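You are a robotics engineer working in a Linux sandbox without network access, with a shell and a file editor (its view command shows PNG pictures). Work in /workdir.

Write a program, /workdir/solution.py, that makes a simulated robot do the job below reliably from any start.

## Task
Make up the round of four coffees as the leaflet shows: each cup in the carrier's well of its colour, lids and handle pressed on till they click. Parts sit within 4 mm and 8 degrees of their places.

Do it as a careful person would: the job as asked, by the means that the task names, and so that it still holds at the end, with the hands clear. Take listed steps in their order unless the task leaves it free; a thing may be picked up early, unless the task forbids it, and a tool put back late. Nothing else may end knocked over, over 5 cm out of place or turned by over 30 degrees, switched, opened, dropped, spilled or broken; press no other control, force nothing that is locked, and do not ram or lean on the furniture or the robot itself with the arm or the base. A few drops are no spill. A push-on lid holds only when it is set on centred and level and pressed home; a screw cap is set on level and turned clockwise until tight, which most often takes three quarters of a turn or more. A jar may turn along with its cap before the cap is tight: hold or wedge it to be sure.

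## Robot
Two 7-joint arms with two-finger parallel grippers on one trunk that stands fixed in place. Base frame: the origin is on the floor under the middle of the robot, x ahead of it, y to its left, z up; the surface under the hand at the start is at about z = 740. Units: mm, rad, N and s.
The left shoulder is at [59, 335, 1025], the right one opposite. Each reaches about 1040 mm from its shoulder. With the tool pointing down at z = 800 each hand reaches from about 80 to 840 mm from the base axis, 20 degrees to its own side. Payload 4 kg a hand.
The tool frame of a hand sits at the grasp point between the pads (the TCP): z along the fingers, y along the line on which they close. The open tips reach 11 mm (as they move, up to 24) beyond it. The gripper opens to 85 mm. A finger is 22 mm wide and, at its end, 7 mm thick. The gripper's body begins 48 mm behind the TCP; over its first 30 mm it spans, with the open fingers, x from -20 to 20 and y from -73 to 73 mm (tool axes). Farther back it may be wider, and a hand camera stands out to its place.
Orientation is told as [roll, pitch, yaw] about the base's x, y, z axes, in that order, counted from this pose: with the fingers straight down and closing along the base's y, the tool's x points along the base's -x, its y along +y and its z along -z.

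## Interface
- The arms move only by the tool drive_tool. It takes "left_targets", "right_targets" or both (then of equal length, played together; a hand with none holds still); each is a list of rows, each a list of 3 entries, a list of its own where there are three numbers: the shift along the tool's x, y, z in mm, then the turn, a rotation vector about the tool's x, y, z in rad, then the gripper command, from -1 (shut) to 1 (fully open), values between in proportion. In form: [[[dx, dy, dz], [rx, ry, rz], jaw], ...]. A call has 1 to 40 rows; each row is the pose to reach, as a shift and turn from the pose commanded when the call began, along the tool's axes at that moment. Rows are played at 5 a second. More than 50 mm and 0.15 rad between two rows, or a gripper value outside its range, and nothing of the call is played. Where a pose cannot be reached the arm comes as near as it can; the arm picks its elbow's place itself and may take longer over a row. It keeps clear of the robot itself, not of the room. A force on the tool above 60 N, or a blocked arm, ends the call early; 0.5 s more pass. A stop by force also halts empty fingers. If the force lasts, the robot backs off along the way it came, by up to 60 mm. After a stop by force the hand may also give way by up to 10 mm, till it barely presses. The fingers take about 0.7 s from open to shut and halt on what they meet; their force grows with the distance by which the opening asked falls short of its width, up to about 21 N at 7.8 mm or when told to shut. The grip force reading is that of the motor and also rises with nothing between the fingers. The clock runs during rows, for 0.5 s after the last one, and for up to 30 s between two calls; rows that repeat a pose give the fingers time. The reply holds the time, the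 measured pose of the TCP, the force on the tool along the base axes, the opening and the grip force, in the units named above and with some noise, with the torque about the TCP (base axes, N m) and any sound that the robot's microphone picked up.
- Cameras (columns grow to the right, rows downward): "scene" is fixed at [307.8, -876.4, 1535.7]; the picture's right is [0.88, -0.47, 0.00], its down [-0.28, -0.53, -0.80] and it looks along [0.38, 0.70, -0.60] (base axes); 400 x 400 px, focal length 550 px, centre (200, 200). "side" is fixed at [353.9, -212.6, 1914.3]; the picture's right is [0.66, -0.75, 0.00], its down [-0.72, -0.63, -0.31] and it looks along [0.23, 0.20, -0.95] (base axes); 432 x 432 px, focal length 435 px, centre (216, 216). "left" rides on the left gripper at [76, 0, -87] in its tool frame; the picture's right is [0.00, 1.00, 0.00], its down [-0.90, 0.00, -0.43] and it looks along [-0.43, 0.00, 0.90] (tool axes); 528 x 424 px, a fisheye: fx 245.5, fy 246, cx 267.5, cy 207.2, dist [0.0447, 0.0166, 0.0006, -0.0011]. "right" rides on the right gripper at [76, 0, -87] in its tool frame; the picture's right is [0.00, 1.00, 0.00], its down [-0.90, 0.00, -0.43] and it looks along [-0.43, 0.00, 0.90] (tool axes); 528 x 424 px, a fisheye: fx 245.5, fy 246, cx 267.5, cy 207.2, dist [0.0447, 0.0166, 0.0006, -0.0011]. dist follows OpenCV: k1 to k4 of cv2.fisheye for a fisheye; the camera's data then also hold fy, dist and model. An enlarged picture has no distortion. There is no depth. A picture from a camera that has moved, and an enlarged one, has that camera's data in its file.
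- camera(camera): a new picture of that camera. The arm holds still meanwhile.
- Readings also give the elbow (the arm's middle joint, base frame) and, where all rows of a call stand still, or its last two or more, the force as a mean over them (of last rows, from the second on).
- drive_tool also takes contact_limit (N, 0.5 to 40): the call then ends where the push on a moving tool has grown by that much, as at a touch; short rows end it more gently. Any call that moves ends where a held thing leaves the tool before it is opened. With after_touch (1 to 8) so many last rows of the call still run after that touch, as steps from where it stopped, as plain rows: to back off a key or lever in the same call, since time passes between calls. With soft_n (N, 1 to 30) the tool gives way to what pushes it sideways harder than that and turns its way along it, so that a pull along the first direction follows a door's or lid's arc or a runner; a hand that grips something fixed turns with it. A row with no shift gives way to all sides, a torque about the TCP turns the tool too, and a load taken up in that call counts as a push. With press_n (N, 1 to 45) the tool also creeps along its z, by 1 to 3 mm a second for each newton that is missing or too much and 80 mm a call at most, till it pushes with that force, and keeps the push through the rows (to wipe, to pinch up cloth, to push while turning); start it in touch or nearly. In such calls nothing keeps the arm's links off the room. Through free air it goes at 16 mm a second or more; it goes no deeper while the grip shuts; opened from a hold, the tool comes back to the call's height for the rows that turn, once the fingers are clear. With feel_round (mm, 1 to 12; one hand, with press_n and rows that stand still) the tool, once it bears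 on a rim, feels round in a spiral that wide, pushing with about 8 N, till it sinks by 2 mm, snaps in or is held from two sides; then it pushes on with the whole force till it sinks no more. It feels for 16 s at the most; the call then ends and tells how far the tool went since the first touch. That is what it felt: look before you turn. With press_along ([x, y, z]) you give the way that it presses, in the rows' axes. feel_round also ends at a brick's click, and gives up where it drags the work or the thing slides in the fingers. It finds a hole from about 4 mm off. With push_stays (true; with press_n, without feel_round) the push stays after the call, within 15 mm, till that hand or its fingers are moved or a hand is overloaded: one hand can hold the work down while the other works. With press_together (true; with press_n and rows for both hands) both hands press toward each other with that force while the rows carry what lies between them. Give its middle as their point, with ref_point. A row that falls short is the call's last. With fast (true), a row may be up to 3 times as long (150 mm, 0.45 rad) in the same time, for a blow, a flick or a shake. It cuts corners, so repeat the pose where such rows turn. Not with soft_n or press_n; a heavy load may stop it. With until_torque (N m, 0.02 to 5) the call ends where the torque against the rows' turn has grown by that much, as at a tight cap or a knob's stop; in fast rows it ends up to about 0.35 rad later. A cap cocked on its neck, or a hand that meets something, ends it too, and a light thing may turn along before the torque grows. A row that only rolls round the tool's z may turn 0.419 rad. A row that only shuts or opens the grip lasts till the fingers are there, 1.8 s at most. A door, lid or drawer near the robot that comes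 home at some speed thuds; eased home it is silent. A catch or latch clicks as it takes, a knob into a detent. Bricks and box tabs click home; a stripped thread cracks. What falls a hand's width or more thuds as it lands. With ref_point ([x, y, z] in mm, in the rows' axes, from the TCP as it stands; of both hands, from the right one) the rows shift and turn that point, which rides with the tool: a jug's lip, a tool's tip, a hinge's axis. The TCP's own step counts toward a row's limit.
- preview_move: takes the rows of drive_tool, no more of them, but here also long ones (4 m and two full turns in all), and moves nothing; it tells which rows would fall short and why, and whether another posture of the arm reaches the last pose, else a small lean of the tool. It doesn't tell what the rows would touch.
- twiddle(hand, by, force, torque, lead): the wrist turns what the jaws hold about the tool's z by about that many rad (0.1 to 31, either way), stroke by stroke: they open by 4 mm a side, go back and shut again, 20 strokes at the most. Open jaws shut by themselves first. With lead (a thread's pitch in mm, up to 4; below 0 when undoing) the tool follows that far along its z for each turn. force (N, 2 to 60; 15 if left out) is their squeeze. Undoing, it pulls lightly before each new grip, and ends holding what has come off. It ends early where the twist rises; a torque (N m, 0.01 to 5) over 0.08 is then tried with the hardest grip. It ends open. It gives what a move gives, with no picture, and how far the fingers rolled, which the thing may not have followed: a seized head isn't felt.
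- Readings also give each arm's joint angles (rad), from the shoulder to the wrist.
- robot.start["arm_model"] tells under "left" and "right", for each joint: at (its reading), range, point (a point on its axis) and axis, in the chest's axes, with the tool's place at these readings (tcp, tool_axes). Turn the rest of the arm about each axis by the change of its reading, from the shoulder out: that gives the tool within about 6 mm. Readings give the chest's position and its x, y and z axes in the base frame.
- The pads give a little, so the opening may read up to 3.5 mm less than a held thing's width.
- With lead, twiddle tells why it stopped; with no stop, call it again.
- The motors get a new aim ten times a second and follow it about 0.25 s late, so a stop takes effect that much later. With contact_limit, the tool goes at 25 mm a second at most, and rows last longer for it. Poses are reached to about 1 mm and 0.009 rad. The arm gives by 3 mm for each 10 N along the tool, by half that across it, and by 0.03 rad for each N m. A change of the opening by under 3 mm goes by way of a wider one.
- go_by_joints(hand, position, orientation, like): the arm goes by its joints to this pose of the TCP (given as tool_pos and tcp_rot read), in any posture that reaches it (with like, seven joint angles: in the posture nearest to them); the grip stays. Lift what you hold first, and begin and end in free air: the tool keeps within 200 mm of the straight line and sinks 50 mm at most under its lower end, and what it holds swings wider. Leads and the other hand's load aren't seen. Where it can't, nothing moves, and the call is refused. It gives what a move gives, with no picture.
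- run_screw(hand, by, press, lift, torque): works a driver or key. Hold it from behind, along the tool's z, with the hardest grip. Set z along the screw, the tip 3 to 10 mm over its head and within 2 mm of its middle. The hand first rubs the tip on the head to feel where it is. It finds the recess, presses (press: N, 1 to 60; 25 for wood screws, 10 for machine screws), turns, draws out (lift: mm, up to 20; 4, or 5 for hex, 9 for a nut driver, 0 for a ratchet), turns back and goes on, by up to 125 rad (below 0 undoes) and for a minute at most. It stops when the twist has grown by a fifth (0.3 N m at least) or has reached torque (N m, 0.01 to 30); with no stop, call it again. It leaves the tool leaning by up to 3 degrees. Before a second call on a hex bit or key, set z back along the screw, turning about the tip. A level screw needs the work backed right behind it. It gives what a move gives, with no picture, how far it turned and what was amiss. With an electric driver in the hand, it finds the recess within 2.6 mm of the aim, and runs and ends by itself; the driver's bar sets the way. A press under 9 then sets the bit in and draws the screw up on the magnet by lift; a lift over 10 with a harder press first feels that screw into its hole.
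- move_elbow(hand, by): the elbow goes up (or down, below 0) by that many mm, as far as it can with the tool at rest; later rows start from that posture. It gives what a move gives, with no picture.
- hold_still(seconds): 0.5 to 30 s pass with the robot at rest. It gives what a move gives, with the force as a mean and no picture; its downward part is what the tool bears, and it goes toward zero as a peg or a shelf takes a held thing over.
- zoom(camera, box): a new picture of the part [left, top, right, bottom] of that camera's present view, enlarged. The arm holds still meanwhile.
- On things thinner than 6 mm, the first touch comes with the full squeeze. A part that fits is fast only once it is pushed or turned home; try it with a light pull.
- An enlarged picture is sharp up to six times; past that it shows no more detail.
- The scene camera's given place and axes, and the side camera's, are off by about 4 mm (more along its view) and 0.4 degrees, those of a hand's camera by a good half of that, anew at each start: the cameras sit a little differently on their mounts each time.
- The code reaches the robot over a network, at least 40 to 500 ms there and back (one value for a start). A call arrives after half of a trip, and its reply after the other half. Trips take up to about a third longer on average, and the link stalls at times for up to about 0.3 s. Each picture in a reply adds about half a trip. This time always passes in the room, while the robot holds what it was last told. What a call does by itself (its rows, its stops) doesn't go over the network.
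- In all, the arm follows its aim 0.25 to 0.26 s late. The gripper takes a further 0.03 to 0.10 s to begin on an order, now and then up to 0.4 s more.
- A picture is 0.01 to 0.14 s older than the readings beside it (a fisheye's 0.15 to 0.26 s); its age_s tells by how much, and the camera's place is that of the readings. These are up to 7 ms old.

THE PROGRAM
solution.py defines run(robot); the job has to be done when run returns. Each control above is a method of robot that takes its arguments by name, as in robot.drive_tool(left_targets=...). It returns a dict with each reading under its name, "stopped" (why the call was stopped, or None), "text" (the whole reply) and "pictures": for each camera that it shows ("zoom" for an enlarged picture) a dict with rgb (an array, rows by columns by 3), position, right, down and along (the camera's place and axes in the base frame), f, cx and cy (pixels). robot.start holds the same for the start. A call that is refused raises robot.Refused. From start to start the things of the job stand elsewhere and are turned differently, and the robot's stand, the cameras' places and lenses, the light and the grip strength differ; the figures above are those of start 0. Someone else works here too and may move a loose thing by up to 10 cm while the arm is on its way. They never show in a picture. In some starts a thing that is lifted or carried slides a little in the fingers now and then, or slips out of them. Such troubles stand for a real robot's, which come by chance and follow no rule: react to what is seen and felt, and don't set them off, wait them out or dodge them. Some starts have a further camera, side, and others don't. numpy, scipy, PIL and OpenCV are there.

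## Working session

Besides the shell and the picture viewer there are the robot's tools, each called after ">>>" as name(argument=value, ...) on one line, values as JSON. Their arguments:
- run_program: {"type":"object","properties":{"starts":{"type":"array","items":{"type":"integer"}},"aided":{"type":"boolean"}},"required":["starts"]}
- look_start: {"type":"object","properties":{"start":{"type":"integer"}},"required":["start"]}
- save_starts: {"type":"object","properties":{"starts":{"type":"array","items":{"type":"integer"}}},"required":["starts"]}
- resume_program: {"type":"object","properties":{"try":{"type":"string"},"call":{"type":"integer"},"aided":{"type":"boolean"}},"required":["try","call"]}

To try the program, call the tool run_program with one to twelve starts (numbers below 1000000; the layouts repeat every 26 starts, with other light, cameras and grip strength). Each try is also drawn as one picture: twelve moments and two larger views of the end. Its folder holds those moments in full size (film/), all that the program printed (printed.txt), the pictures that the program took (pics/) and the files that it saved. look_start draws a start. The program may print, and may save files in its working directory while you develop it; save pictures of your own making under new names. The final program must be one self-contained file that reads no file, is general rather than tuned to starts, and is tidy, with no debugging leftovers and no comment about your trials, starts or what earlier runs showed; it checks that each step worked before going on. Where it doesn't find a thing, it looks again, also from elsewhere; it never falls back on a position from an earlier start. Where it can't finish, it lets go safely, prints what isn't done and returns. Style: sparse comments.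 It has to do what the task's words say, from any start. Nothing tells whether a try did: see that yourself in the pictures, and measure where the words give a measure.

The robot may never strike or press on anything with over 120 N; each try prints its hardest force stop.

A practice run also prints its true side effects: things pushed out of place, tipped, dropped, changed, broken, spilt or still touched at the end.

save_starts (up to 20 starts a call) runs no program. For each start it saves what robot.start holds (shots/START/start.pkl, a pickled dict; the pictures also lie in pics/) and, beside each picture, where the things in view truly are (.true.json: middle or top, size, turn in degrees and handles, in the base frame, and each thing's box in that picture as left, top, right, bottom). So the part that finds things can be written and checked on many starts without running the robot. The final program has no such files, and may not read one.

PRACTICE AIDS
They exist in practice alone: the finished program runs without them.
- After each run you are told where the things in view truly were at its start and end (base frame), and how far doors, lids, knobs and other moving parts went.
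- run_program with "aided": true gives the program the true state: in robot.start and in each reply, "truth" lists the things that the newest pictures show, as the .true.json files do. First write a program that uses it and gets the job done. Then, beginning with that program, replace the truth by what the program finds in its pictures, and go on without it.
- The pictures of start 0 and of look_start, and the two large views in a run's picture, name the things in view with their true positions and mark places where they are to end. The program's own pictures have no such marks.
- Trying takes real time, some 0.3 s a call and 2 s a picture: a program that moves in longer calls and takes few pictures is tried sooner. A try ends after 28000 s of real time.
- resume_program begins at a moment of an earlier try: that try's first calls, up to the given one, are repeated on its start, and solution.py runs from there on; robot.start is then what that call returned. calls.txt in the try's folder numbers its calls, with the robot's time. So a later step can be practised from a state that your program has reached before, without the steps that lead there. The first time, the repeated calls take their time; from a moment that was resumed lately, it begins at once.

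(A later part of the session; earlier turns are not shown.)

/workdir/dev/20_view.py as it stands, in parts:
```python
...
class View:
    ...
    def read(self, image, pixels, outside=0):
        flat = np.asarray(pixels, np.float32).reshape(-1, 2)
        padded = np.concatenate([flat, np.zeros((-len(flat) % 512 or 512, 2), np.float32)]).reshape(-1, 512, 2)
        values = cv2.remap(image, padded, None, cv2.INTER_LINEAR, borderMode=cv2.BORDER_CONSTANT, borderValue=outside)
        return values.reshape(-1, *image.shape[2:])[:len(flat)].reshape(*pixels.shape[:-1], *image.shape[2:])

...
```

View /workdir/tmp/a.png

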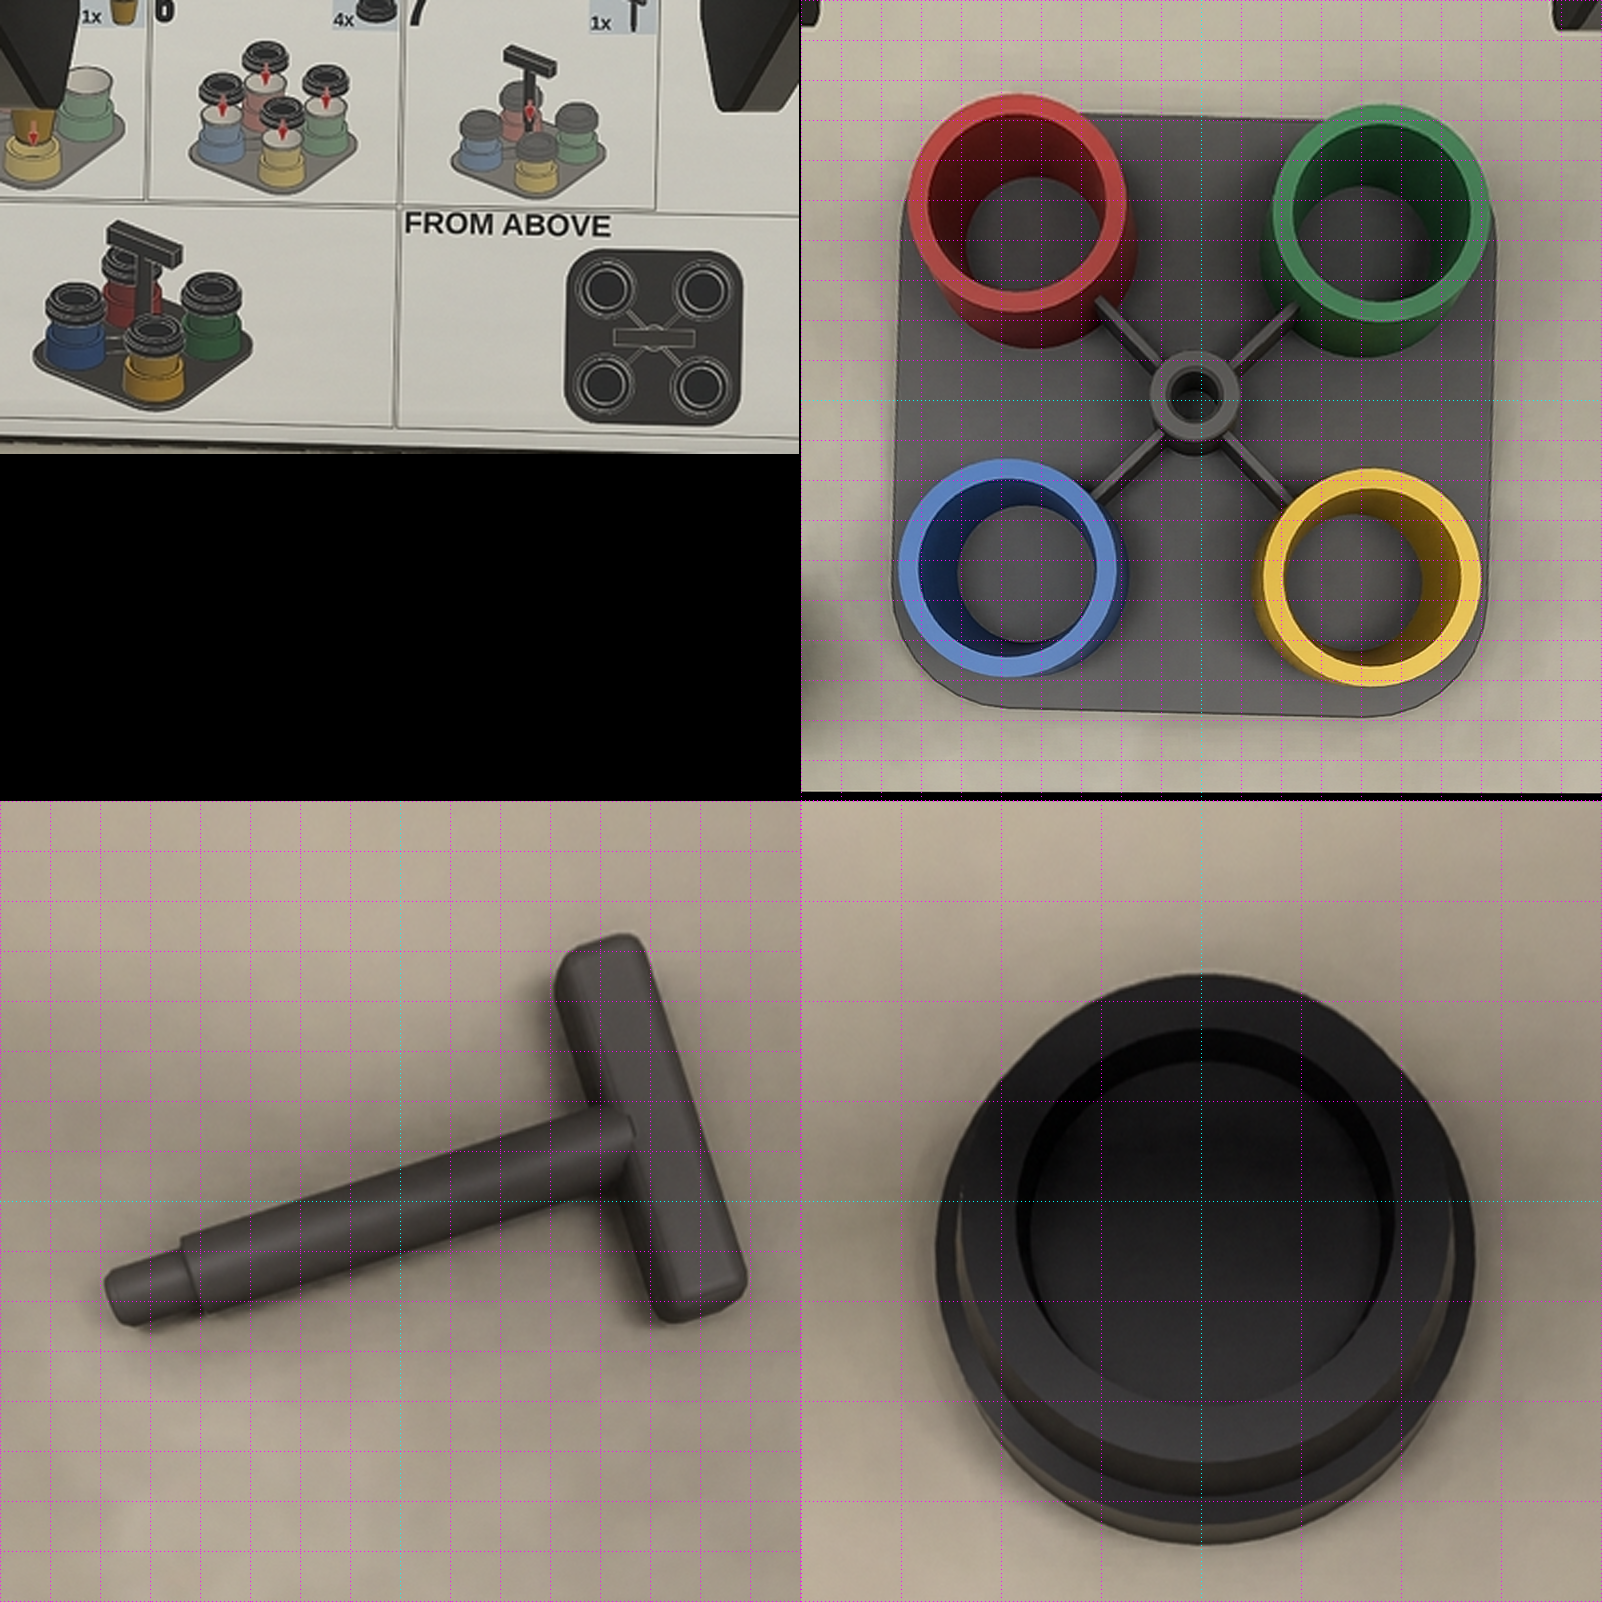

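```bash
cd /workdir && ls -la . dev tmp runs | head -100 && cat dev/10_core.py
```

```text
.:
total 48
drwxr-xr-x  8 agent agent  4096 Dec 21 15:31 .
drwxr-xr-x 22 root  root   4096 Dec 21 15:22 ..
drwxr-xr-x  2 agent agent  4096 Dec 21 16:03 dev
-rw-r--r--  1 agent agent   614 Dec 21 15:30 mont.py
drwxr-xr-x  2 agent agent  4096 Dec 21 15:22 pics
drwxr-xr-x 17 agent agent  4096 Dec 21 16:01 runs
drwxr-xr-x 22 agent agent  4096 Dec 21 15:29 shots
-rw-r--r--  1 agent agent 12284 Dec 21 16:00 solution.py
drwxr-xr-x  3 agent agent  4096 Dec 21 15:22 start0
drwxr-xr-x  2 agent agent  4096 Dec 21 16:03 tmp

dev:
total 40
drwxr-xr-x 2 agent agent  4096 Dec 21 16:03 .
drwxr-xr-x 8 agent agent  4096 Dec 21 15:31 ..
-rw-r--r-- 1 agent agent 10310 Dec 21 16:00 10_core.py
-rw-r--r-- 1 agent agent  3472 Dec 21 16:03 20_view.py
-rw-r--r-- 1 agent agent  3342 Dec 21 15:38 base.py
-rw-r--r-- 1 agent agent  1024 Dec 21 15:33 cam.py
-rw-r--r-- 1 agent agent  1974 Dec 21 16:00 collect1.py
-rw-r--r-- 1 agent agent  1841 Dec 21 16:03 data.py

runs:
total 68
drwxr-xr-x 17 agent agent 4096 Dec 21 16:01 .
drwxr-xr-x  8 agent agent 4096 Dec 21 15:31 ..
drwxr-xr-x  4 agent agent 4096 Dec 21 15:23 001_start0
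drwxr-xr-x  4 agent agent 4096 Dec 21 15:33 003_start0
drwxr-xr-x  4 agent agent 4096 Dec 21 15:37 004_start0
drwxr-xr-x  4 agent agent 4096 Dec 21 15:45 005_start2
drwxr-xr-x  4 agent agent 4096 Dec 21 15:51 006_start2
drwxr-xr-x  4 agent agent 4096 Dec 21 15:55 007_start2
drwxr-xr-x  4 agent agent 4096 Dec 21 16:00 008_start0
drwxr-xr-x  4 agent agent 4096 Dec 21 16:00 008_start13
drwxr-xr-x  4 agent agent 4096 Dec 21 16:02 009_start11
drwxr-xr-x  4 agent agent 4096 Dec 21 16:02 009_start12
drwxr-xr-x  4 agent agent 4096 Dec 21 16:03 009_start15
drwxr-xr-x  4 agent agent 4096 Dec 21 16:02 009_start17
drwxr-xr-x  4 agent agent 4096 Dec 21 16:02 009_start3
drwxr-xr-x  4 agent agent 4096 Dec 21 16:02 009_start6
drwxr-xr-x  4 agent agent 4096 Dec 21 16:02 009_start8

tmp:
total 3612
drwxr-xr-x 2 agent agent    4096 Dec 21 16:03 .
drwxr-xr-x 8 agent agent    4096 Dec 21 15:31 ..
-rw-r--r-- 1 agent agent 2155422 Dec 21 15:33 a.png
-rw-r--r-- 1 agent agent 1517463 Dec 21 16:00 b.png
-rw-r--r-- 1 agent agent    1053 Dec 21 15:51 k.py
-rw-r--r-- 1 agent agent     781 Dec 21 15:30 s.py
-rw-r--r-- 1 agent agent     870 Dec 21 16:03 t.py
"""Makes up the coffee round: four cups into their wells, four lids, then the handle.

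Lengths are in mm and angles in rad, in the base frame unless a name says otherwise.
"""
from collections import namedtuple

import cv2
import numpy as np
from scipy.optimize import least_squares
from scipy.spatial.transform import Rotation

UP = np.array([0.0, 0.0, 1.0])
FINGERS_DOWN = np.diag([-1.0, 1.0, -1.0])
SIDE = {'left': 1, 'right': -1}
FULL_OPENING = 85.0

Pose = namedtuple('Pose', 'p R')


class Setback(Exception):
    """A step did not work out; it may be tried again after a new look."""


def turn(vector):
    return Rotation.from_rotvec(vector).as_matrix()


def turn_of(matrix):
    return Rotation.from_matrix(matrix).as_rotvec()


def spin(yaw):
    return turn(np.multiply.outer(yaw, UP))


def wrap(angle, period=2 * np.pi):
    return (angle + period / 2) % period - period / 2


def unit(v):
    return v / np.maximum(np.linalg.norm(v, axis=-1, keepdims=True), 1e-9)


def aim(yaw, tilt=0.0):
    """Tool axes. A positive tilt takes the camera under the hand, a negative one over it."""
    return spin(yaw) @ turn(np.multiply.outer(tilt, [0.0, -1.0, 0.0])) @ FINGERS_DOWN


def yaw_of(R):
    return np.arctan2(-R[..., 0, 1], R[..., 1, 1])


def shifted(pose, by):
    return Pose(pose.p + by, pose.R)


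def compose(a, b):
    return Pose(a.p + a.R @ b.p, a.R @ b.R)


def inverse(a):
    return Pose(-a.R.T @ a.p, a.R.T)


def place(pose, points):
    return points @ np.swapaxes(pose.R, -1, -2) + pose.p[..., None, :]


def sweep(a, b, yaw_change=None):
    """Closely spaced poses from a to b, turning about the vertical by yaw_change."""
    if yaw_change is None:
        yaw_change = wrap(yaw_of(b.R) - yaw_of(a.R))
    rest = turn_of(a.R.T @ spin(-yaw_change) @ b.R)
    count = 2 + int(max(np.linalg.norm(b.p - a.p) / 8, (abs(yaw_change) + np.linalg.norm(rest)) / 0.05))
    t = np.linspace(0, 1, count)
    return Pose(a.p + np.outer(t, b.p - a.p), spin(t * yaw_change) @ a.R @ turn(np.outer(t, rest)))


def join(paths):
    return Pose(np.concatenate([path.p for path in paths]), np.concatenate([path.R for path in paths]))


def pick(path, index):
    return Pose(path.p[index], path.R[index])


def paced(path, step, swing=0.125, ramp=2):
    """Poses along a path, one for each row, with a soft start and end."""
    angles = np.linalg.norm(turn_of(np.swapaxes(path.R[:-1], 1, 2) @ path.R[1:]), axis=1)
    lengths = np.linalg.norm(np.diff(path.p, axis=0), axis=1)
    reached = np.concatenate([[0], np.cumsum(np.maximum(lengths / step, angles / swing) + 1e-9)])
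    speeds = np.convolve(np.ones(int(np.ceil(reached[-1]))), np.ones(ramp))
    at = np.interp(np.cumsum(speeds) / speeds.sum() * reached[-1], reached, np.arange(len(reached)))
    i = np.minimum(at.astype(int), len(reached) - 2)
    t = (at - i)[:, None]
    return Pose(path.p[i] + t * (path.p[i + 1] - path.p[i]),
                path.R[i] @ turn(t * turn_of(np.swapaxes(path.R[i], 1, 2) @ path.R[i + 1])))


def tip_length(opening):
    """How far the fingertips reach beyond the TCP."""
    return np.sqrt(57.15 ** 2 - (opening / 2 - 5.5) ** 2) - 32.6


def box_corners(xs, ys, zs):
    return np.array([[x, y, z] for x in xs for y in ys for z in zs], float)


def hand_blocks(opening):
    """The fingers and the palm as convex blocks of eight corners, in tool axes."""
    half, tip = opening / 2, tip_length(opening)
    blocks = [box_corners((-20, 20), (-38, 38), (-80, -48))]
    for s in (-1, 1):
        blocks.append(box_corners((-11, 11), (s * half, s * (half + 7)), (tip - 38, tip)))
        for low, high in (((13.5, half + 7, half + 11, tip - 24), (13.5, half - 2, half + 25, tip - 44)),
                          ((14.0, half + 10, half + 26, tip - 44), (14.0, 38, 72, -78)),
                          ((19.5, half - 3, half + 11, tip - 42), (19.5, 6, 20, -80))):
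            blocks.append(np.array([[x * end[0], s * y, end[3]]
                                    for x in (-1, 1) for y in end[1:3] for end in (low, high)]))
    return blocks


class Link:
    """The connection to the robot; keeps the newest readings and counts clicks."""

    def __init__(self, robot):
        self.robot = robot
        self.readings = dict(robot.start)
        self.clicks = 0

    def call(self, control, **arguments):
        try:
            reply = getattr(self.robot, control)(**arguments)
        except self.robot.Refused as refusal:
            raise Setback(f'{control} was refused: {refusal}') from None
        self.readings.update(reply)
        sound = str(reply.get('heard', ''))
        self.clicks += 'snap' in sound or 'click' in sound
        return reply


class Arm:
    def __init__(self, link, name):
        self.link, self.name, self.side = link, name, SIDE[name]
        model = link.readings['arm_model'][name]
        points = np.array(model['point'])
        self.shoulder = points[1] + link.readings['chest position']
        self.upper_arm = np.linalg.norm(points[3] - points[1])
        self.forearm = np.linalg.norm(points[5] - points[3])
        self.hand_length = np.linalg.norm(model['tcp'] - points[5])
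        self.ordered = self.pose
        self.jaw = min(self.opening, FULL_OPENING)
        self.mount_error = np.zeros(6)

    def reading(self, what):
        return np.array(self.link.readings[f'{self.name}_{what}'], float)

    @property
    def pose(self):
        return Pose(self.reading('tool_pos'),
                    Rotation.from_euler('xyz', self.reading('tcp_rot')).as_matrix() @ FINGERS_DOWN)

    @property
    def opening(self):
        return float(self.reading('opening'))

    @property
    def force(self):
        return self.reading('ft_force')

    def posture(self, poses):
        """With the elbow up: spare reach, joints 5, 6 and 7."""
        x, y, z = np.moveaxis(poses.R, -1, 0)
        span = poses.p - self.hand_length * z - self.shoulder
        d = np.linalg.norm(span, axis=-1, keepdims=True)
        out = span / d
        lift = unit(UP - out * out[..., 2:])
        along = np.clip((self.forearm ** 2 + d ** 2 - self.upper_arm ** 2) / (2 * d * self.forearm), -1, 1)
        forearm = along * out - np.sqrt(1 - along ** 2) * lift
        hinge = np.cross(lift, out)
        spare = np.minimum(self.upper_arm + self.forearm - d[..., 0], d[..., 0] - 290)
        twist = np.arctan2((z * hinge).sum(-1), (z * np.cross(hinge, forearm)).sum(-1))
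        bend = np.arccos(np.clip((forearm * z).sum(-1), -1, 1))
        roll = -self.side * np.arctan2((forearm * y).sum(-1), (forearm * x).sum(-1))
        return spare, twist, bend, roll

    def strain(self, poses):
        """A cost for awkward postures, infinite for those out of reach."""
        spare, twist, bend, roll = self.posture(poses)
        within = (spare > 10) & (bend > 0.3) & (bend < 1.92) & (abs(twist) < 1.9) & (abs(roll) < 2.5)
        cost = sum(np.maximum(excess, 0) ** 2 for excess in (
            (45 - spare) / 35, (0.7 - bend) / 0.35, (bend - 1.7) / 0.25, (abs(twist) - 1.2) / 0.7,
            (abs(roll) - 1.7) / 0.7))
        return np.where(within, cost, np.inf)

    def rows(self, poses):
        start = self.ordered
        shifts, turns = (poses.p - start.p) @ start.R, turn_of(start.R.T @ poses.R)
        for i in range(1, len(turns)):
            other_way = turns[i] - 2 * np.pi * unit(turns[i])
            if np.linalg.norm(other_way - turns[i - 1]) < np.linalg.norm(turns[i] - turns[i - 1]):
                turns[i] = other_way
        jaw = float(np.clip(2 * self.jaw / FULL_OPENING - 1, -1, 1))
        return [[shift.tolist(), vector.tolist(), jaw] for shift, vector in zip(shifts, turns)]

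    def can_follow(self, path):
        """Asks the robot itself whether the path is within its reach."""
        marks = np.unique(np.linspace(0, len(path.p) - 1, min(38, len(path.p))).round().astype(int))
        reply = self.link.call('preview_move', **{f'{self.name}_targets': self.rows(pick(path, marks))})
        return 'fall short' not in reply['text']

    def play(self, poses, **options):
        """Plays one row for each pose. Returns False if a touch ended the move early."""
        while len(poses.p):
            far = np.linalg.norm(turn_of(self.ordered.R.T @ poses.R), axis=1) > 2.9
            count = min(40, np.argmax(far) if far.any() else len(far))
            part, poses = pick(poses, slice(count)), pick(poses, slice(count, None))
            reply = self.link.call('drive_tool', **{f'{self.name}_targets': self.rows(part)}, **options)
            if 'out of reach' in reply['text']:
                self.ordered = self.pose
                raise Setback(f'the {self.name} arm fell short')
            if reply['stopped']:
                self.ordered = self.pose
                return False
            self.ordered = pick(part, -1)
        return True

    def follow(self, path, step=45, ramp=2):
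        if not self.play(paced(path, step, ramp=ramp)):
            raise Setback(f'the {self.name} hand was stopped on its way')
        if np.linalg.norm(self.pose.p - self.ordered.p) > 4:
            self.ordered = self.pose

    def move(self, pose, step=45):
        self.follow(sweep(self.ordered, pose), step)

    def rise(self, by, step=25):
        self.move(shifted(self.ordered, by * UP), step)

    def feel(self, by, limit, step=5):
        """Moves slowly till the push grows by limit. Returns True if it did."""
        path = sweep(self.ordered, shifted(self.ordered, by))
        return not self.play(paced(path, step, ramp=1), contact_limit=limit)

    def set_jaw(self, opening):
        self.jaw = opening
        self.play(pick(sweep(self.ordered, self.ordered), [0, 0, 0]))

    def settle(self, pose, point=np.zeros(3), tolerance=0.5):
        """Corrects the arm's sag and friction till a point on the tool is where pose has it."""
        self.move(pose, 20)
        for _ in range(4):
            now = self.pose
            miss = pose.p + pose.R @ point - now.p - now.R @ point
            lean = turn_of(pose.R @ now.R.T)
            if np.linalg.norm(miss * [1, 1, 0.5]) < tolerance and np.linalg.norm(lean) < 0.012:
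                break
            R = turn(0.8 * lean) @ self.ordered.R
            self.play(Pose((self.ordered.p + 0.8 * miss + (self.ordered.R - R) @ point)[None], R[None]))
```

```bash
cd /workdir && cat dev/20_view.py dev/data.py dev/collect1.py tmp/t.py mont.py; echo $PYTHONPATH
```

```text
COLOURS = ('red', 'green', 'blue', 'yellow')
NOMINAL_TABLE = 740.0


class View:
    """One picture with its camera. Colours are taken relative to the table's."""

    def __init__(self, picture, arm=None, white=None):
        self.data, self.arm = picture, arm
        self.rgb = np.asarray(picture['rgb'], np.float32)
        self.given = Pose(np.array(picture['position'], float),
                          Rotation.from_matrix(np.array([picture[k] for k in ('right', 'down', 'along')]).T).as_matrix())
        self.blocked = np.zeros(self.rgb.shape[:2], np.uint8)
        if picture.get('model') == 'fisheye':
            rows, columns = np.indices(self.blocked.shape)
            self.blocked[np.hypot(columns - picture['cx'], rows - picture['cy']) > 1.12 * picture['f']] = 1
        if arm:
            self.tool = arm.pose
            self.block_hand(arm.opening)
        self.white = self.table_colour() if white is None else white
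        self.channels = self.split()

    @property
    def camera(self):
        if not self.arm:
            return self.given
        return compose(self.given, Pose(self.arm.mount_error[:3], turn(self.arm.mount_error[3:])))

    def project(self, points):
        camera, data = self.camera, self.data
        local = (points - camera.p) @ camera.R
        if data.get('model') == 'fisheye':
            radius = np.hypot(local[..., 0], local[..., 1]) + 1e-9
            angle = np.minimum(np.arctan2(radius, local[..., 2]), 1.7)
            scale = angle * np.polyval([*data['dist'][::-1], 1], angle ** 2) / radius
        else:
            scale = 1 / np.maximum(local[..., 2], 1e-3)
        focal = [data['f'], data.get('fy', data['f'])]
        return local[..., :2] * scale[..., None] * focal + [data['cx'] - 0.5, data['cy'] - 0.5]

    def block_hand(self, opening):
        grow = max(1, round(self.data['f'] * 0.024))
        for block in hand_blocks(opening):
            outline = np.concatenate([block, (block[:, None] + block[None]).reshape(-1, 3) / 2])
            pixels = np.clip(self.project(place(self.tool, outline)), -5000, 5000)
            hull = cv2.convexHull(pixels.round().astype(np.int32))
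            cv2.fillConvexPoly(self.blocked, hull, 1)
            cv2.polylines(self.blocked, [hull], True, 1, 2 * grow)

    def read(self, image, pixels, outside=0):
        flat = np.asarray(pixels, np.float32).reshape(-1, 2)
        padded = np.concatenate([flat, np.zeros((-len(flat) % 512 or 512, 2), np.float32)]).reshape(-1, 512, 2)
        values = cv2.remap(image, padded, None, cv2.INTER_LINEAR, borderMode=cv2.BORDER_CONSTANT, borderValue=outside)
        return values.reshape(-1, *image.shape[2:])[:len(flat)].reshape(*pixels.shape[:-1], *image.shape[2:])

    def sees(self, pixels):
        return self.read(self.blocked, pixels, 1) == 0

    def table_colour(self):
        spots = np.stack(np.meshgrid(np.arange(330, 850, 8), np.arange(-500, 500, 8), NOMINAL_TABLE), -1)
        pixels = self.project(spots.reshape(-1, 3))
        colours = self.read(self.rgb, pixels[self.sees(pixels)])
        if len(colours) < 50:
            colours = self.rgb.reshape(-1, 3)
        return np.median(colours[colours.sum(1) >= np.quantile(colours.sum(1), 0.4)], axis=0)

    def split(self):
        r, g, b = np.moveaxis(self.rgb / self.white, -1, 0).astype(np.float32)
        grey = (r + g + b) / 3
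        return {'grey': grey, 'red': r - g, 'green': g - r, 'blue': b - r, 'yellow': (r + g) / 2 - b}
import sys,pickle,glob,json,types,os
import numpy as np
sys.path[:0]=['/workdir','/workdir/dev']
from mont import mont
src=''.join(open(f).read() for f in sorted(glob.glob('/workdir/dev/[1-4][0-9]_*.py')))
open('/workdir/tmp/sol_mod.py','w').write(src); sys.path.insert(0,'/workdir/tmp')
import sol_mod as S
from sol_mod import *
np.set_printoptions(precision=2,suppress=True,linewidth=170)
AM=pickle.load(open('/workdir/shots/0/start.pkl','rb'))['arm_model']
class Rec:
    "a recorded picture set"
    def __init__(s,log):
        s.log=log; s.link=types.SimpleNamespace(readings=dict(log[0]['state'],arm_model=AM))
        s.arms={h:Arm(s.link,h) for h in SIDE}; s.white={}
    def view(s,i):
        l=s.log[i]; s.link.readings.update(l['state'])
        zoom=l['cam'] in SIDE and l['pic'].get('model')!='fisheye'
        v=View(l['pic'],s.arms.get(l['cam']),s.white.get(l['cam']) if zoom else None)
        s.white[l['cam']]=v.white; v.tag=l['tag']; v.cam=l['cam']; v.truth=l.get('truth'); return v
def load(path):
    d=pickle.load(open(path,'rb')); return Rec(d[1] if isinstance(d,tuple) else d)
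def shot(i):
    st=pickle.load(open(f'/workdir/shots/{i}/start.pkl','rb'))
    return Rec([dict(cam=c,pic=p,tag='start',state={k:v for k,v in st.items() if k not in('pictures','arm_model')},truth=json.load(open(f'/workdir/shots/{i}/pics/000_{c}.true.json'))['things']) for c,p in st['pictures'].items()])
def truth(r):
    T={}
    for l in r.log:
        for t in l['truth'] or []: T[(t['name'],tuple(t['centre']))]=t
    return list(T.values())
COLL=sorted(glob.glob('/workdir/runs/00[89]_*/log.pkl'))
def show(v,scale=1):
    im=v.rgb.astype(np.uint8).copy(); e=cv2.morphologyEx(v.blocked,cv2.MORPH_GRADIENT,np.ones((2,2)))>0; im[e]=(255,0,255)
    return cv2.resize(im[...,::-1],None,fx=scale,fy=scale,interpolation=cv2.INTER_CUBIC)

import pickle
def run(robot):
    link=Link(robot); arms={h:Arm(link,h) for h in SIDE}; log=[]
    def rec(cam,p,truth,tag): log.append(dict(cam=cam,pic=p,truth=truth,tag=tag,state={k:v for k,v in link.readings.items() if k not in('pictures','arm_model','truth')}))
    for c,p in robot.start['pictures'].items(): rec(c,p,robot.start['truth'],'start')
    def pic(cam,tag,box=None):
        r=link.call('camera',camera=cam) if box is None else link.call('zoom',camera=cam,box=box)
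        rec(cam,r['pictures'][cam if box is None else 'zoom'],r['truth'],tag)
    def goto(a,pose):
        j7=a.reading('joint angles')[6]; best=None
        for k in(-1,0,1):
            path=sweep(a.ordered,pose,wrap(yaw_of(pose.R)-yaw_of(a.ordered.R))+2*np.pi*k)
            r=np.unwrap(a.posture(path)[3]); r+=2*np.pi*np.round((j7-r[0])/2/np.pi)
            if abs(r[-1])<np.pi: best=path
        ok=a.can_follow(best); a.follow(best)
        if not ok: print("preview false",a.name)
    for a in arms.values():
        goto(a,Pose(np.array([520.,250*a.side,1020]),aim(np.pi,-.3))); pic(a.name,'survey')
    car=np.array([t for t in robot.start['truth'] if t['name']=='cup carrier'][0]['centre'],float)
    goto(arms['right'],Pose(np.array([380.,-500,1060]),aim(np.pi-.5,0)))
    for a in arms.values():
        az=np.arctan2(*(car-a.shoulder)[1::-1])
        for yaw,tilt,dist in ((np.pi,-.55,230),(np.pi-1.5,0,250),(np.pi+1.5,0,250)):
            R=aim(az+yaw,tilt); p=car-R@(np.array([76,0,-87])+dist*np.array([-.33,0,.94]))
            p[0]=min(p[0],690); p[2]=max(p[2],890)
            while not np.isfinite(a.strain(Pose(p,R))) and a.posture(Pose(p,R))[0]<25 and np.linalg.norm(p-a.shoulder)>500: p-=10*np.array([np.cos(az),np.sin(az),0])
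            goto(a,Pose(p,R)); pic(a.name,'cal')
        pic(a.name,'calz',[120,40,420,340])
        if a.side>0: goto(a,Pose(np.array([380.,500*a.side,1060]),a.ordered.R))
    pickle.dump((robot.start['arm_model'],log),open('log.pkl','wb'))
from data import *
ims=[]
r=load(COLL[0]); ims+=[show(r.view(i)) for i in (1,6)]
r=load('runs/005_start2/log.pkl'); ims+=[show(r.view(i)) for i in (0,1,7)]
r=load('runs/007_start2/log.pkl'); ims+=[show(r.view(i)) for i in (0,2)]
r=load('runs/004_start0/log.pkl'); ims+=[show(r.view(i)) for i in (2,3)]
mont(ims,'tmp/a.png',3,0.9)
for i in range(0,20):
    r=shot(i); T=truth(r); car=[t for t in T if t['name']=='cup carrier'][0]
    v=r.view(2); out=[]
    for k,c in enumerate(COLOURS):
        off=np.array([[-1,1],[1,1],[-1,-1],[1,-1]][k])*45.5
        P=np.array([*car['centre'][:2],771])+spin(np.radians(car['yaw']))@[*off,0]+24.7*np.array([[np.cos(a),np.sin(a),0] for a in np.linspace(0,6.28,40)])
        px=v.project(P); px=px[v.sees(px)]
        out.append(np.median(v.read(v.rgb,px),0)/v.white if len(px)>10 else np.zeros(3))
    print(i,v.white.round(),*out)
import sys,cv2,numpy as np
def mont(files,out,cols=3,scale=1.0):
    ims=[cv2.imread(f) if isinstance(f,str) else f for f in files]
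    h=max(i.shape[0] for i in ims);w=max(i.shape[1] for i in ims)
    rows=(len(ims)+cols-1)//cols
    M=np.zeros((rows*h,cols*w,3),np.uint8)
    for k,i in enumerate(ims):
        M[k//cols*h:k//cols*h+i.shape[0],k%cols*w:k%cols*w+i.shape[1]]=i
    if scale!=1: M=cv2.resize(M,None,fx=scale,fy=scale,interpolation=cv2.INTER_CUBIC if scale>1 else cv2.INTER_AREA)
    cv2.imwrite(out,M)
if __name__=='__main__':
    mont(sys.argv[4:],sys.argv[1],int(sys.argv[2]),float(sys.argv[3]))
```

```bash
cd /workdir && export PYTHONPATH=dev:$PYTHONPATH && python3 tmp/t.py; nproc; free -g; cat shots/3/pics/000_scene.true.json | head -60; cat shots/3/pics/000_left.json
```

```text
2
               total        used        free      shared  buff/cache   available
Mem:               3           0           3           0           0           3
Swap:              0           0           0
{"time_s": 0.0, "things": [{"name": "cup carrier", "centre": [689.0, -89.0, 755.0], "size": [168.0, 168.0, 31.0], "yaw": -96.0, "tilt": 0, "foot_top_z": [740.0, 771.0], "box": [204, 188, 280, 256]}, {"name": "red espresso cup", "centre": [467.0, 206.0, 767.0], "size": [51.0, 50.0, 54.0], "yaw": 43.0, "tilt": 0, "foot_top_z": [740.0, 794.0], "box": [180, 109, 198, 132]}, {"name": "green espresso cup", "centre": [540.0, -83.0, 767.0], "size": [51.0, 50.0, 54.0], "yaw": -67.0, "tilt": 0, "foot_top_z": [740.0, 794.0], "box": [176, 188, 197, 214]}, {"name": "blue espresso cup", "centre": [487.0, 57.0, 767.0], "size": [51.0, 50.0, 54.0], "yaw": -39.0, "tilt": 0, "foot_top_z": [740.0, 794.0], "box": [172, 145, 191, 170]}, {"name": "yellow espresso cup", "centre": [740.0, 234.0, 767.0], "size": [51.0, 50.0, 54.0], "yaw": -24.0, "tilt": 0, "foot_top_z": [740.0, 794.0], "box": [273, 118, 292, 142]}, {"name": "espresso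 lid", "centre": [551.0, 14.0, 748.0], "size": [57.0, 57.0, 16.0], "yaw": -6.0, "tilt": 0, "foot_top_z": [740.0, 756.0], "box": [190, 171, 211, 189]}, {"name": "espresso lid", "centre": [702.0, -289.0, 748.0], "size": [57.0, 57.0, 16.0], "yaw": -42.0, "tilt": 0, "foot_top_z": [740.0, 756.0], "box": [219, 283, 245, 309]}, {"name": "espresso lid", "centre": [458.0, -132.0, 748.0], "size": [57.0, 57.0, 16.0], "yaw": -114.0, "tilt": 0, "foot_top_z": [740.0, 756.0], "box": [140, 206, 162, 227]}, {"name": "espresso lid", "centre": [675.0, -396.0, 748.0], "size": [57.0, 57.0, 16.0], "yaw": -49.0, "tilt": 0, "foot_top_z": [740.0, 756.0], "box": [195, 326, 223, 355]}, {"name": "carrier handle", "centre": [441.0, -281.0, 748.0], "size": [76.0, 16.0, 121.0], "yaw": -12.0, "tilt": 90, "foot_top_z": [740.0, 756.0], "box": [96, 244, 139, 294]}]}{"position": [439.3, 173.3, 1113.5], "right": [-0.0014, 1.0, -0.0003], "down": [0.9024, 0.0013, 0.4309], "along": [0.4309, 0.0003, -0.9024], "f": 245.5, "cx": 267.5, "cy": 207.2, "fy": 246.0, "dist": [0.0447, 0.0166, 0.0006, -0.0011], "model": "fisheye", "age_s": 0.199}Traceback (most recent call last):
  File "/workdir/tmp/t.py", line 3, in <module>
    r=load(COLL[0]); ims+=[show(r.view(i)) for i in (1,6)]
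                                ~~~~~~^^^
  File "/workdir/dev/data.py", line 19, in view
    v=View(l['pic'],s.arms.get(l['cam']),s.white.get(l['cam']) if zoom else None)
  File "/workdir/tmp/sol_mod.py", line 280, in __init__
    self.block_hand(arm.opening)
    ~~~~~~~~~~~~~~~^^^^^^^^^^^^^
  File "/workdir/tmp/sol_mod.py", line 304, in block_hand
    for block in hand_blocks(opening):
                 ~~~~~~~~~~~^^^^^^^^^
  File "/workdir/tmp/sol_mod.py", line 119, in hand_blocks
    for x in (-1, 1) for y in end[1:3] for end in (low, high)]))
                              ^^^
UnboundLocalError: cannot access local variable 'end' where it is not associated with a value
```

View /workdir/tmp/a.png

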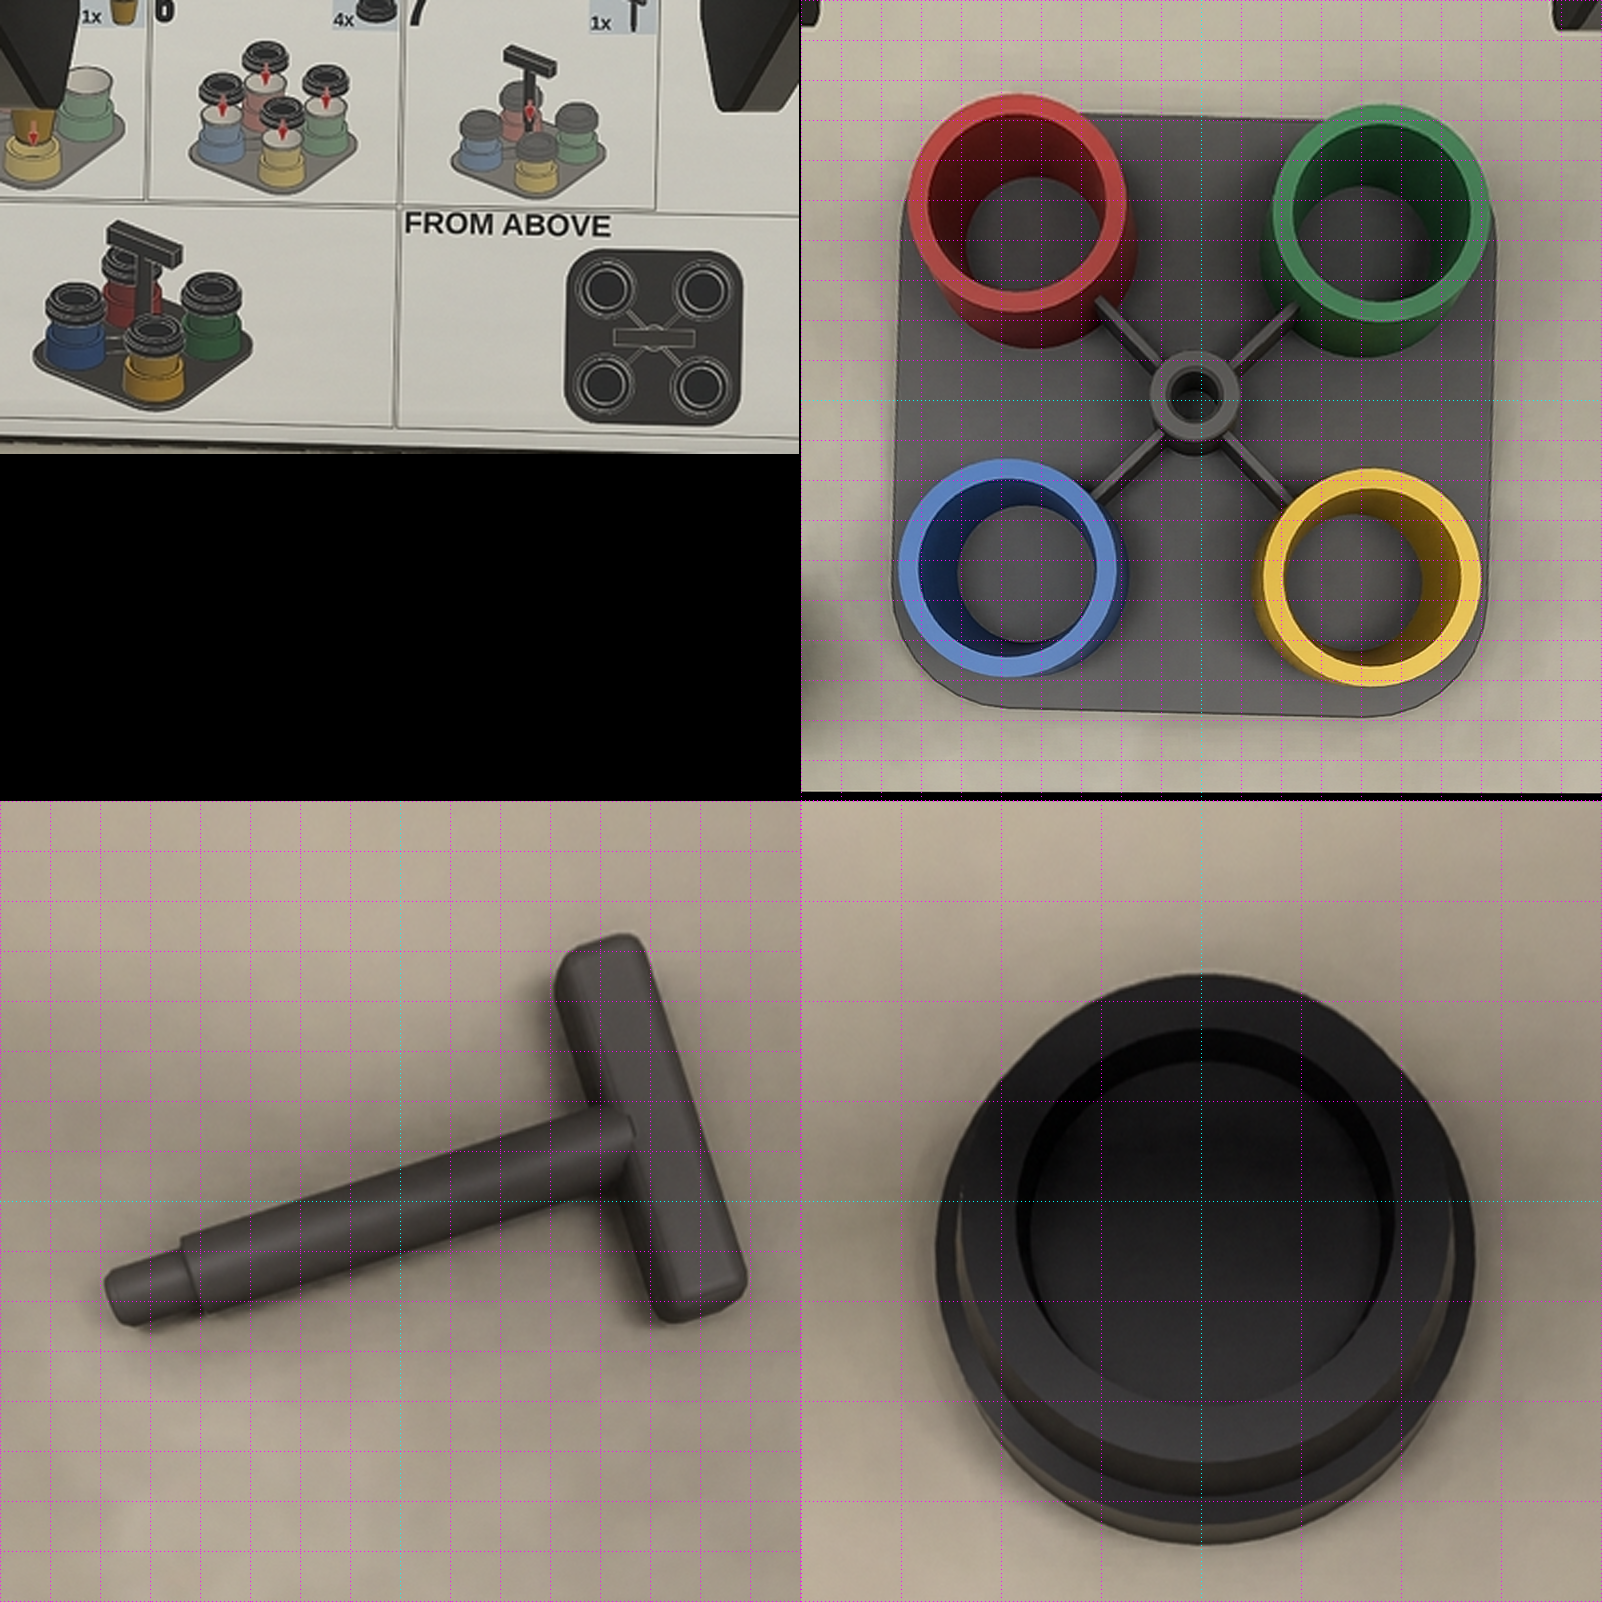

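```bash
cd /workdir && export PYTHONPATH=dev:$PYTHONPATH && python3 - <<'E'
s=open('dev/10_core.py').read()
s=s.replace("for x in (-1, 1) for y in end[1:3] for end in (low, high)]))","for x in (-1, 1) for end in (low, high) for y in end[1:3]]))")
open('dev/10_core.py','w').write(s)
E
python3 tmp/t.py
```

```text
0 [204. 197. 178.] [0. 0. 0.] [0. 0. 0.] [0.4  0.52 0.74] [1.02 0.99 0.62]
1 [232. 227. 200.] [0. 0. 0.] [0.44 0.66 0.55] [0.39 0.51 0.76] [0.94 0.89 0.53]
2 [225. 206. 182.] [0.81 0.45 0.47] [0. 0. 0.] [0.46 0.64 0.98] [1.09 1.03 0.58]
3 [223. 189. 160.] [0. 0. 0.] [0.43 0.73 0.59] [0.4  0.54 0.83] [0.89 0.84 0.51]
4 [205. 183. 161.] [0.9  0.44 0.45] [0.52 0.78 0.63] [0.4  0.58 0.91] [1.09 0.95 0.49]
5 [177. 160. 143.] [0.81 0.43 0.46] [0.47 0.73 0.61] [0.43 0.6  0.92] [1.13 1.02 0.6 ]
6 [204. 193. 169.] [0. 0. 0.] [0.47 0.77 0.62] [0.42 0.61 0.99] [1.1  1.02 0.57]
7 [200. 189. 168.] [0. 0. 0.] [0.46 0.75 0.6 ] [0.41 0.5  0.72] [0.84 0.76 0.41]
8 [255. 250. 229.] [0.94 0.46 0.46] [0.36 0.62 0.46] [0.42 0.6  0.93] [0.92 0.84 0.43]
9 [183. 177. 163.] [0.84 0.36 0.37] [0.33 0.61 0.46] [0.37 0.58 0.97] [1.   0.85 0.36]
10 [224. 203. 174.] [0.81 0.45 0.47] [0.44 0.64 0.55] [0.43 0.57 0.87] [0.85 0.84 0.53]
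11 [234. 209. 177.] [0. 0. 0.] [0.44 0.72 0.58] [0.38 0.59 0.96] [1.08 1.07 0.62]
12 [236. 245. 230.] [0.57 0.27 0.28] [0.38 0.6  0.49] [0.46 0.6  0.88] [1.06 1.01 0.59]
13 [167. 153. 133.] [0. 0. 0.] [0.47 0.75 0.61] [0.43 0.62 1.02] [1.16 1.02 0.55]
14 [221. 221. 207.] [0.87 0.46 0.48] [0.44 0.67 0.57] [0.46 0.62 0.95] [1.07 0.94 0.54]
15 [206. 193. 175.] [0.9  0.48 0.49] [0.52 0.79 0.65] [0.43 0.6  0.89] [0. 0. 0.]
16 [225. 209. 188.] [0.89 0.43 0.44] [0.43 0.71 0.56] [0.37 0.56 0.92] [0. 0. 0.]
17 [213. 207. 184.] [0.45 0.15 0.15] [0.23 0.4  0.29] [0.17 0.28 0.53] [0.79 0.67 0.26]
18 [252. 226. 190.] [0.83 0.47 0.49] [0.47 0.72 0.59] [0.43 0.59 0.93] [0. 0. 0.]
19 [192. 170. 144.] [0.85 0.45 0.48] [0.53 0.79 0.68] [0.4  0.58 0.94] [1.2  1.05 0.61]
```

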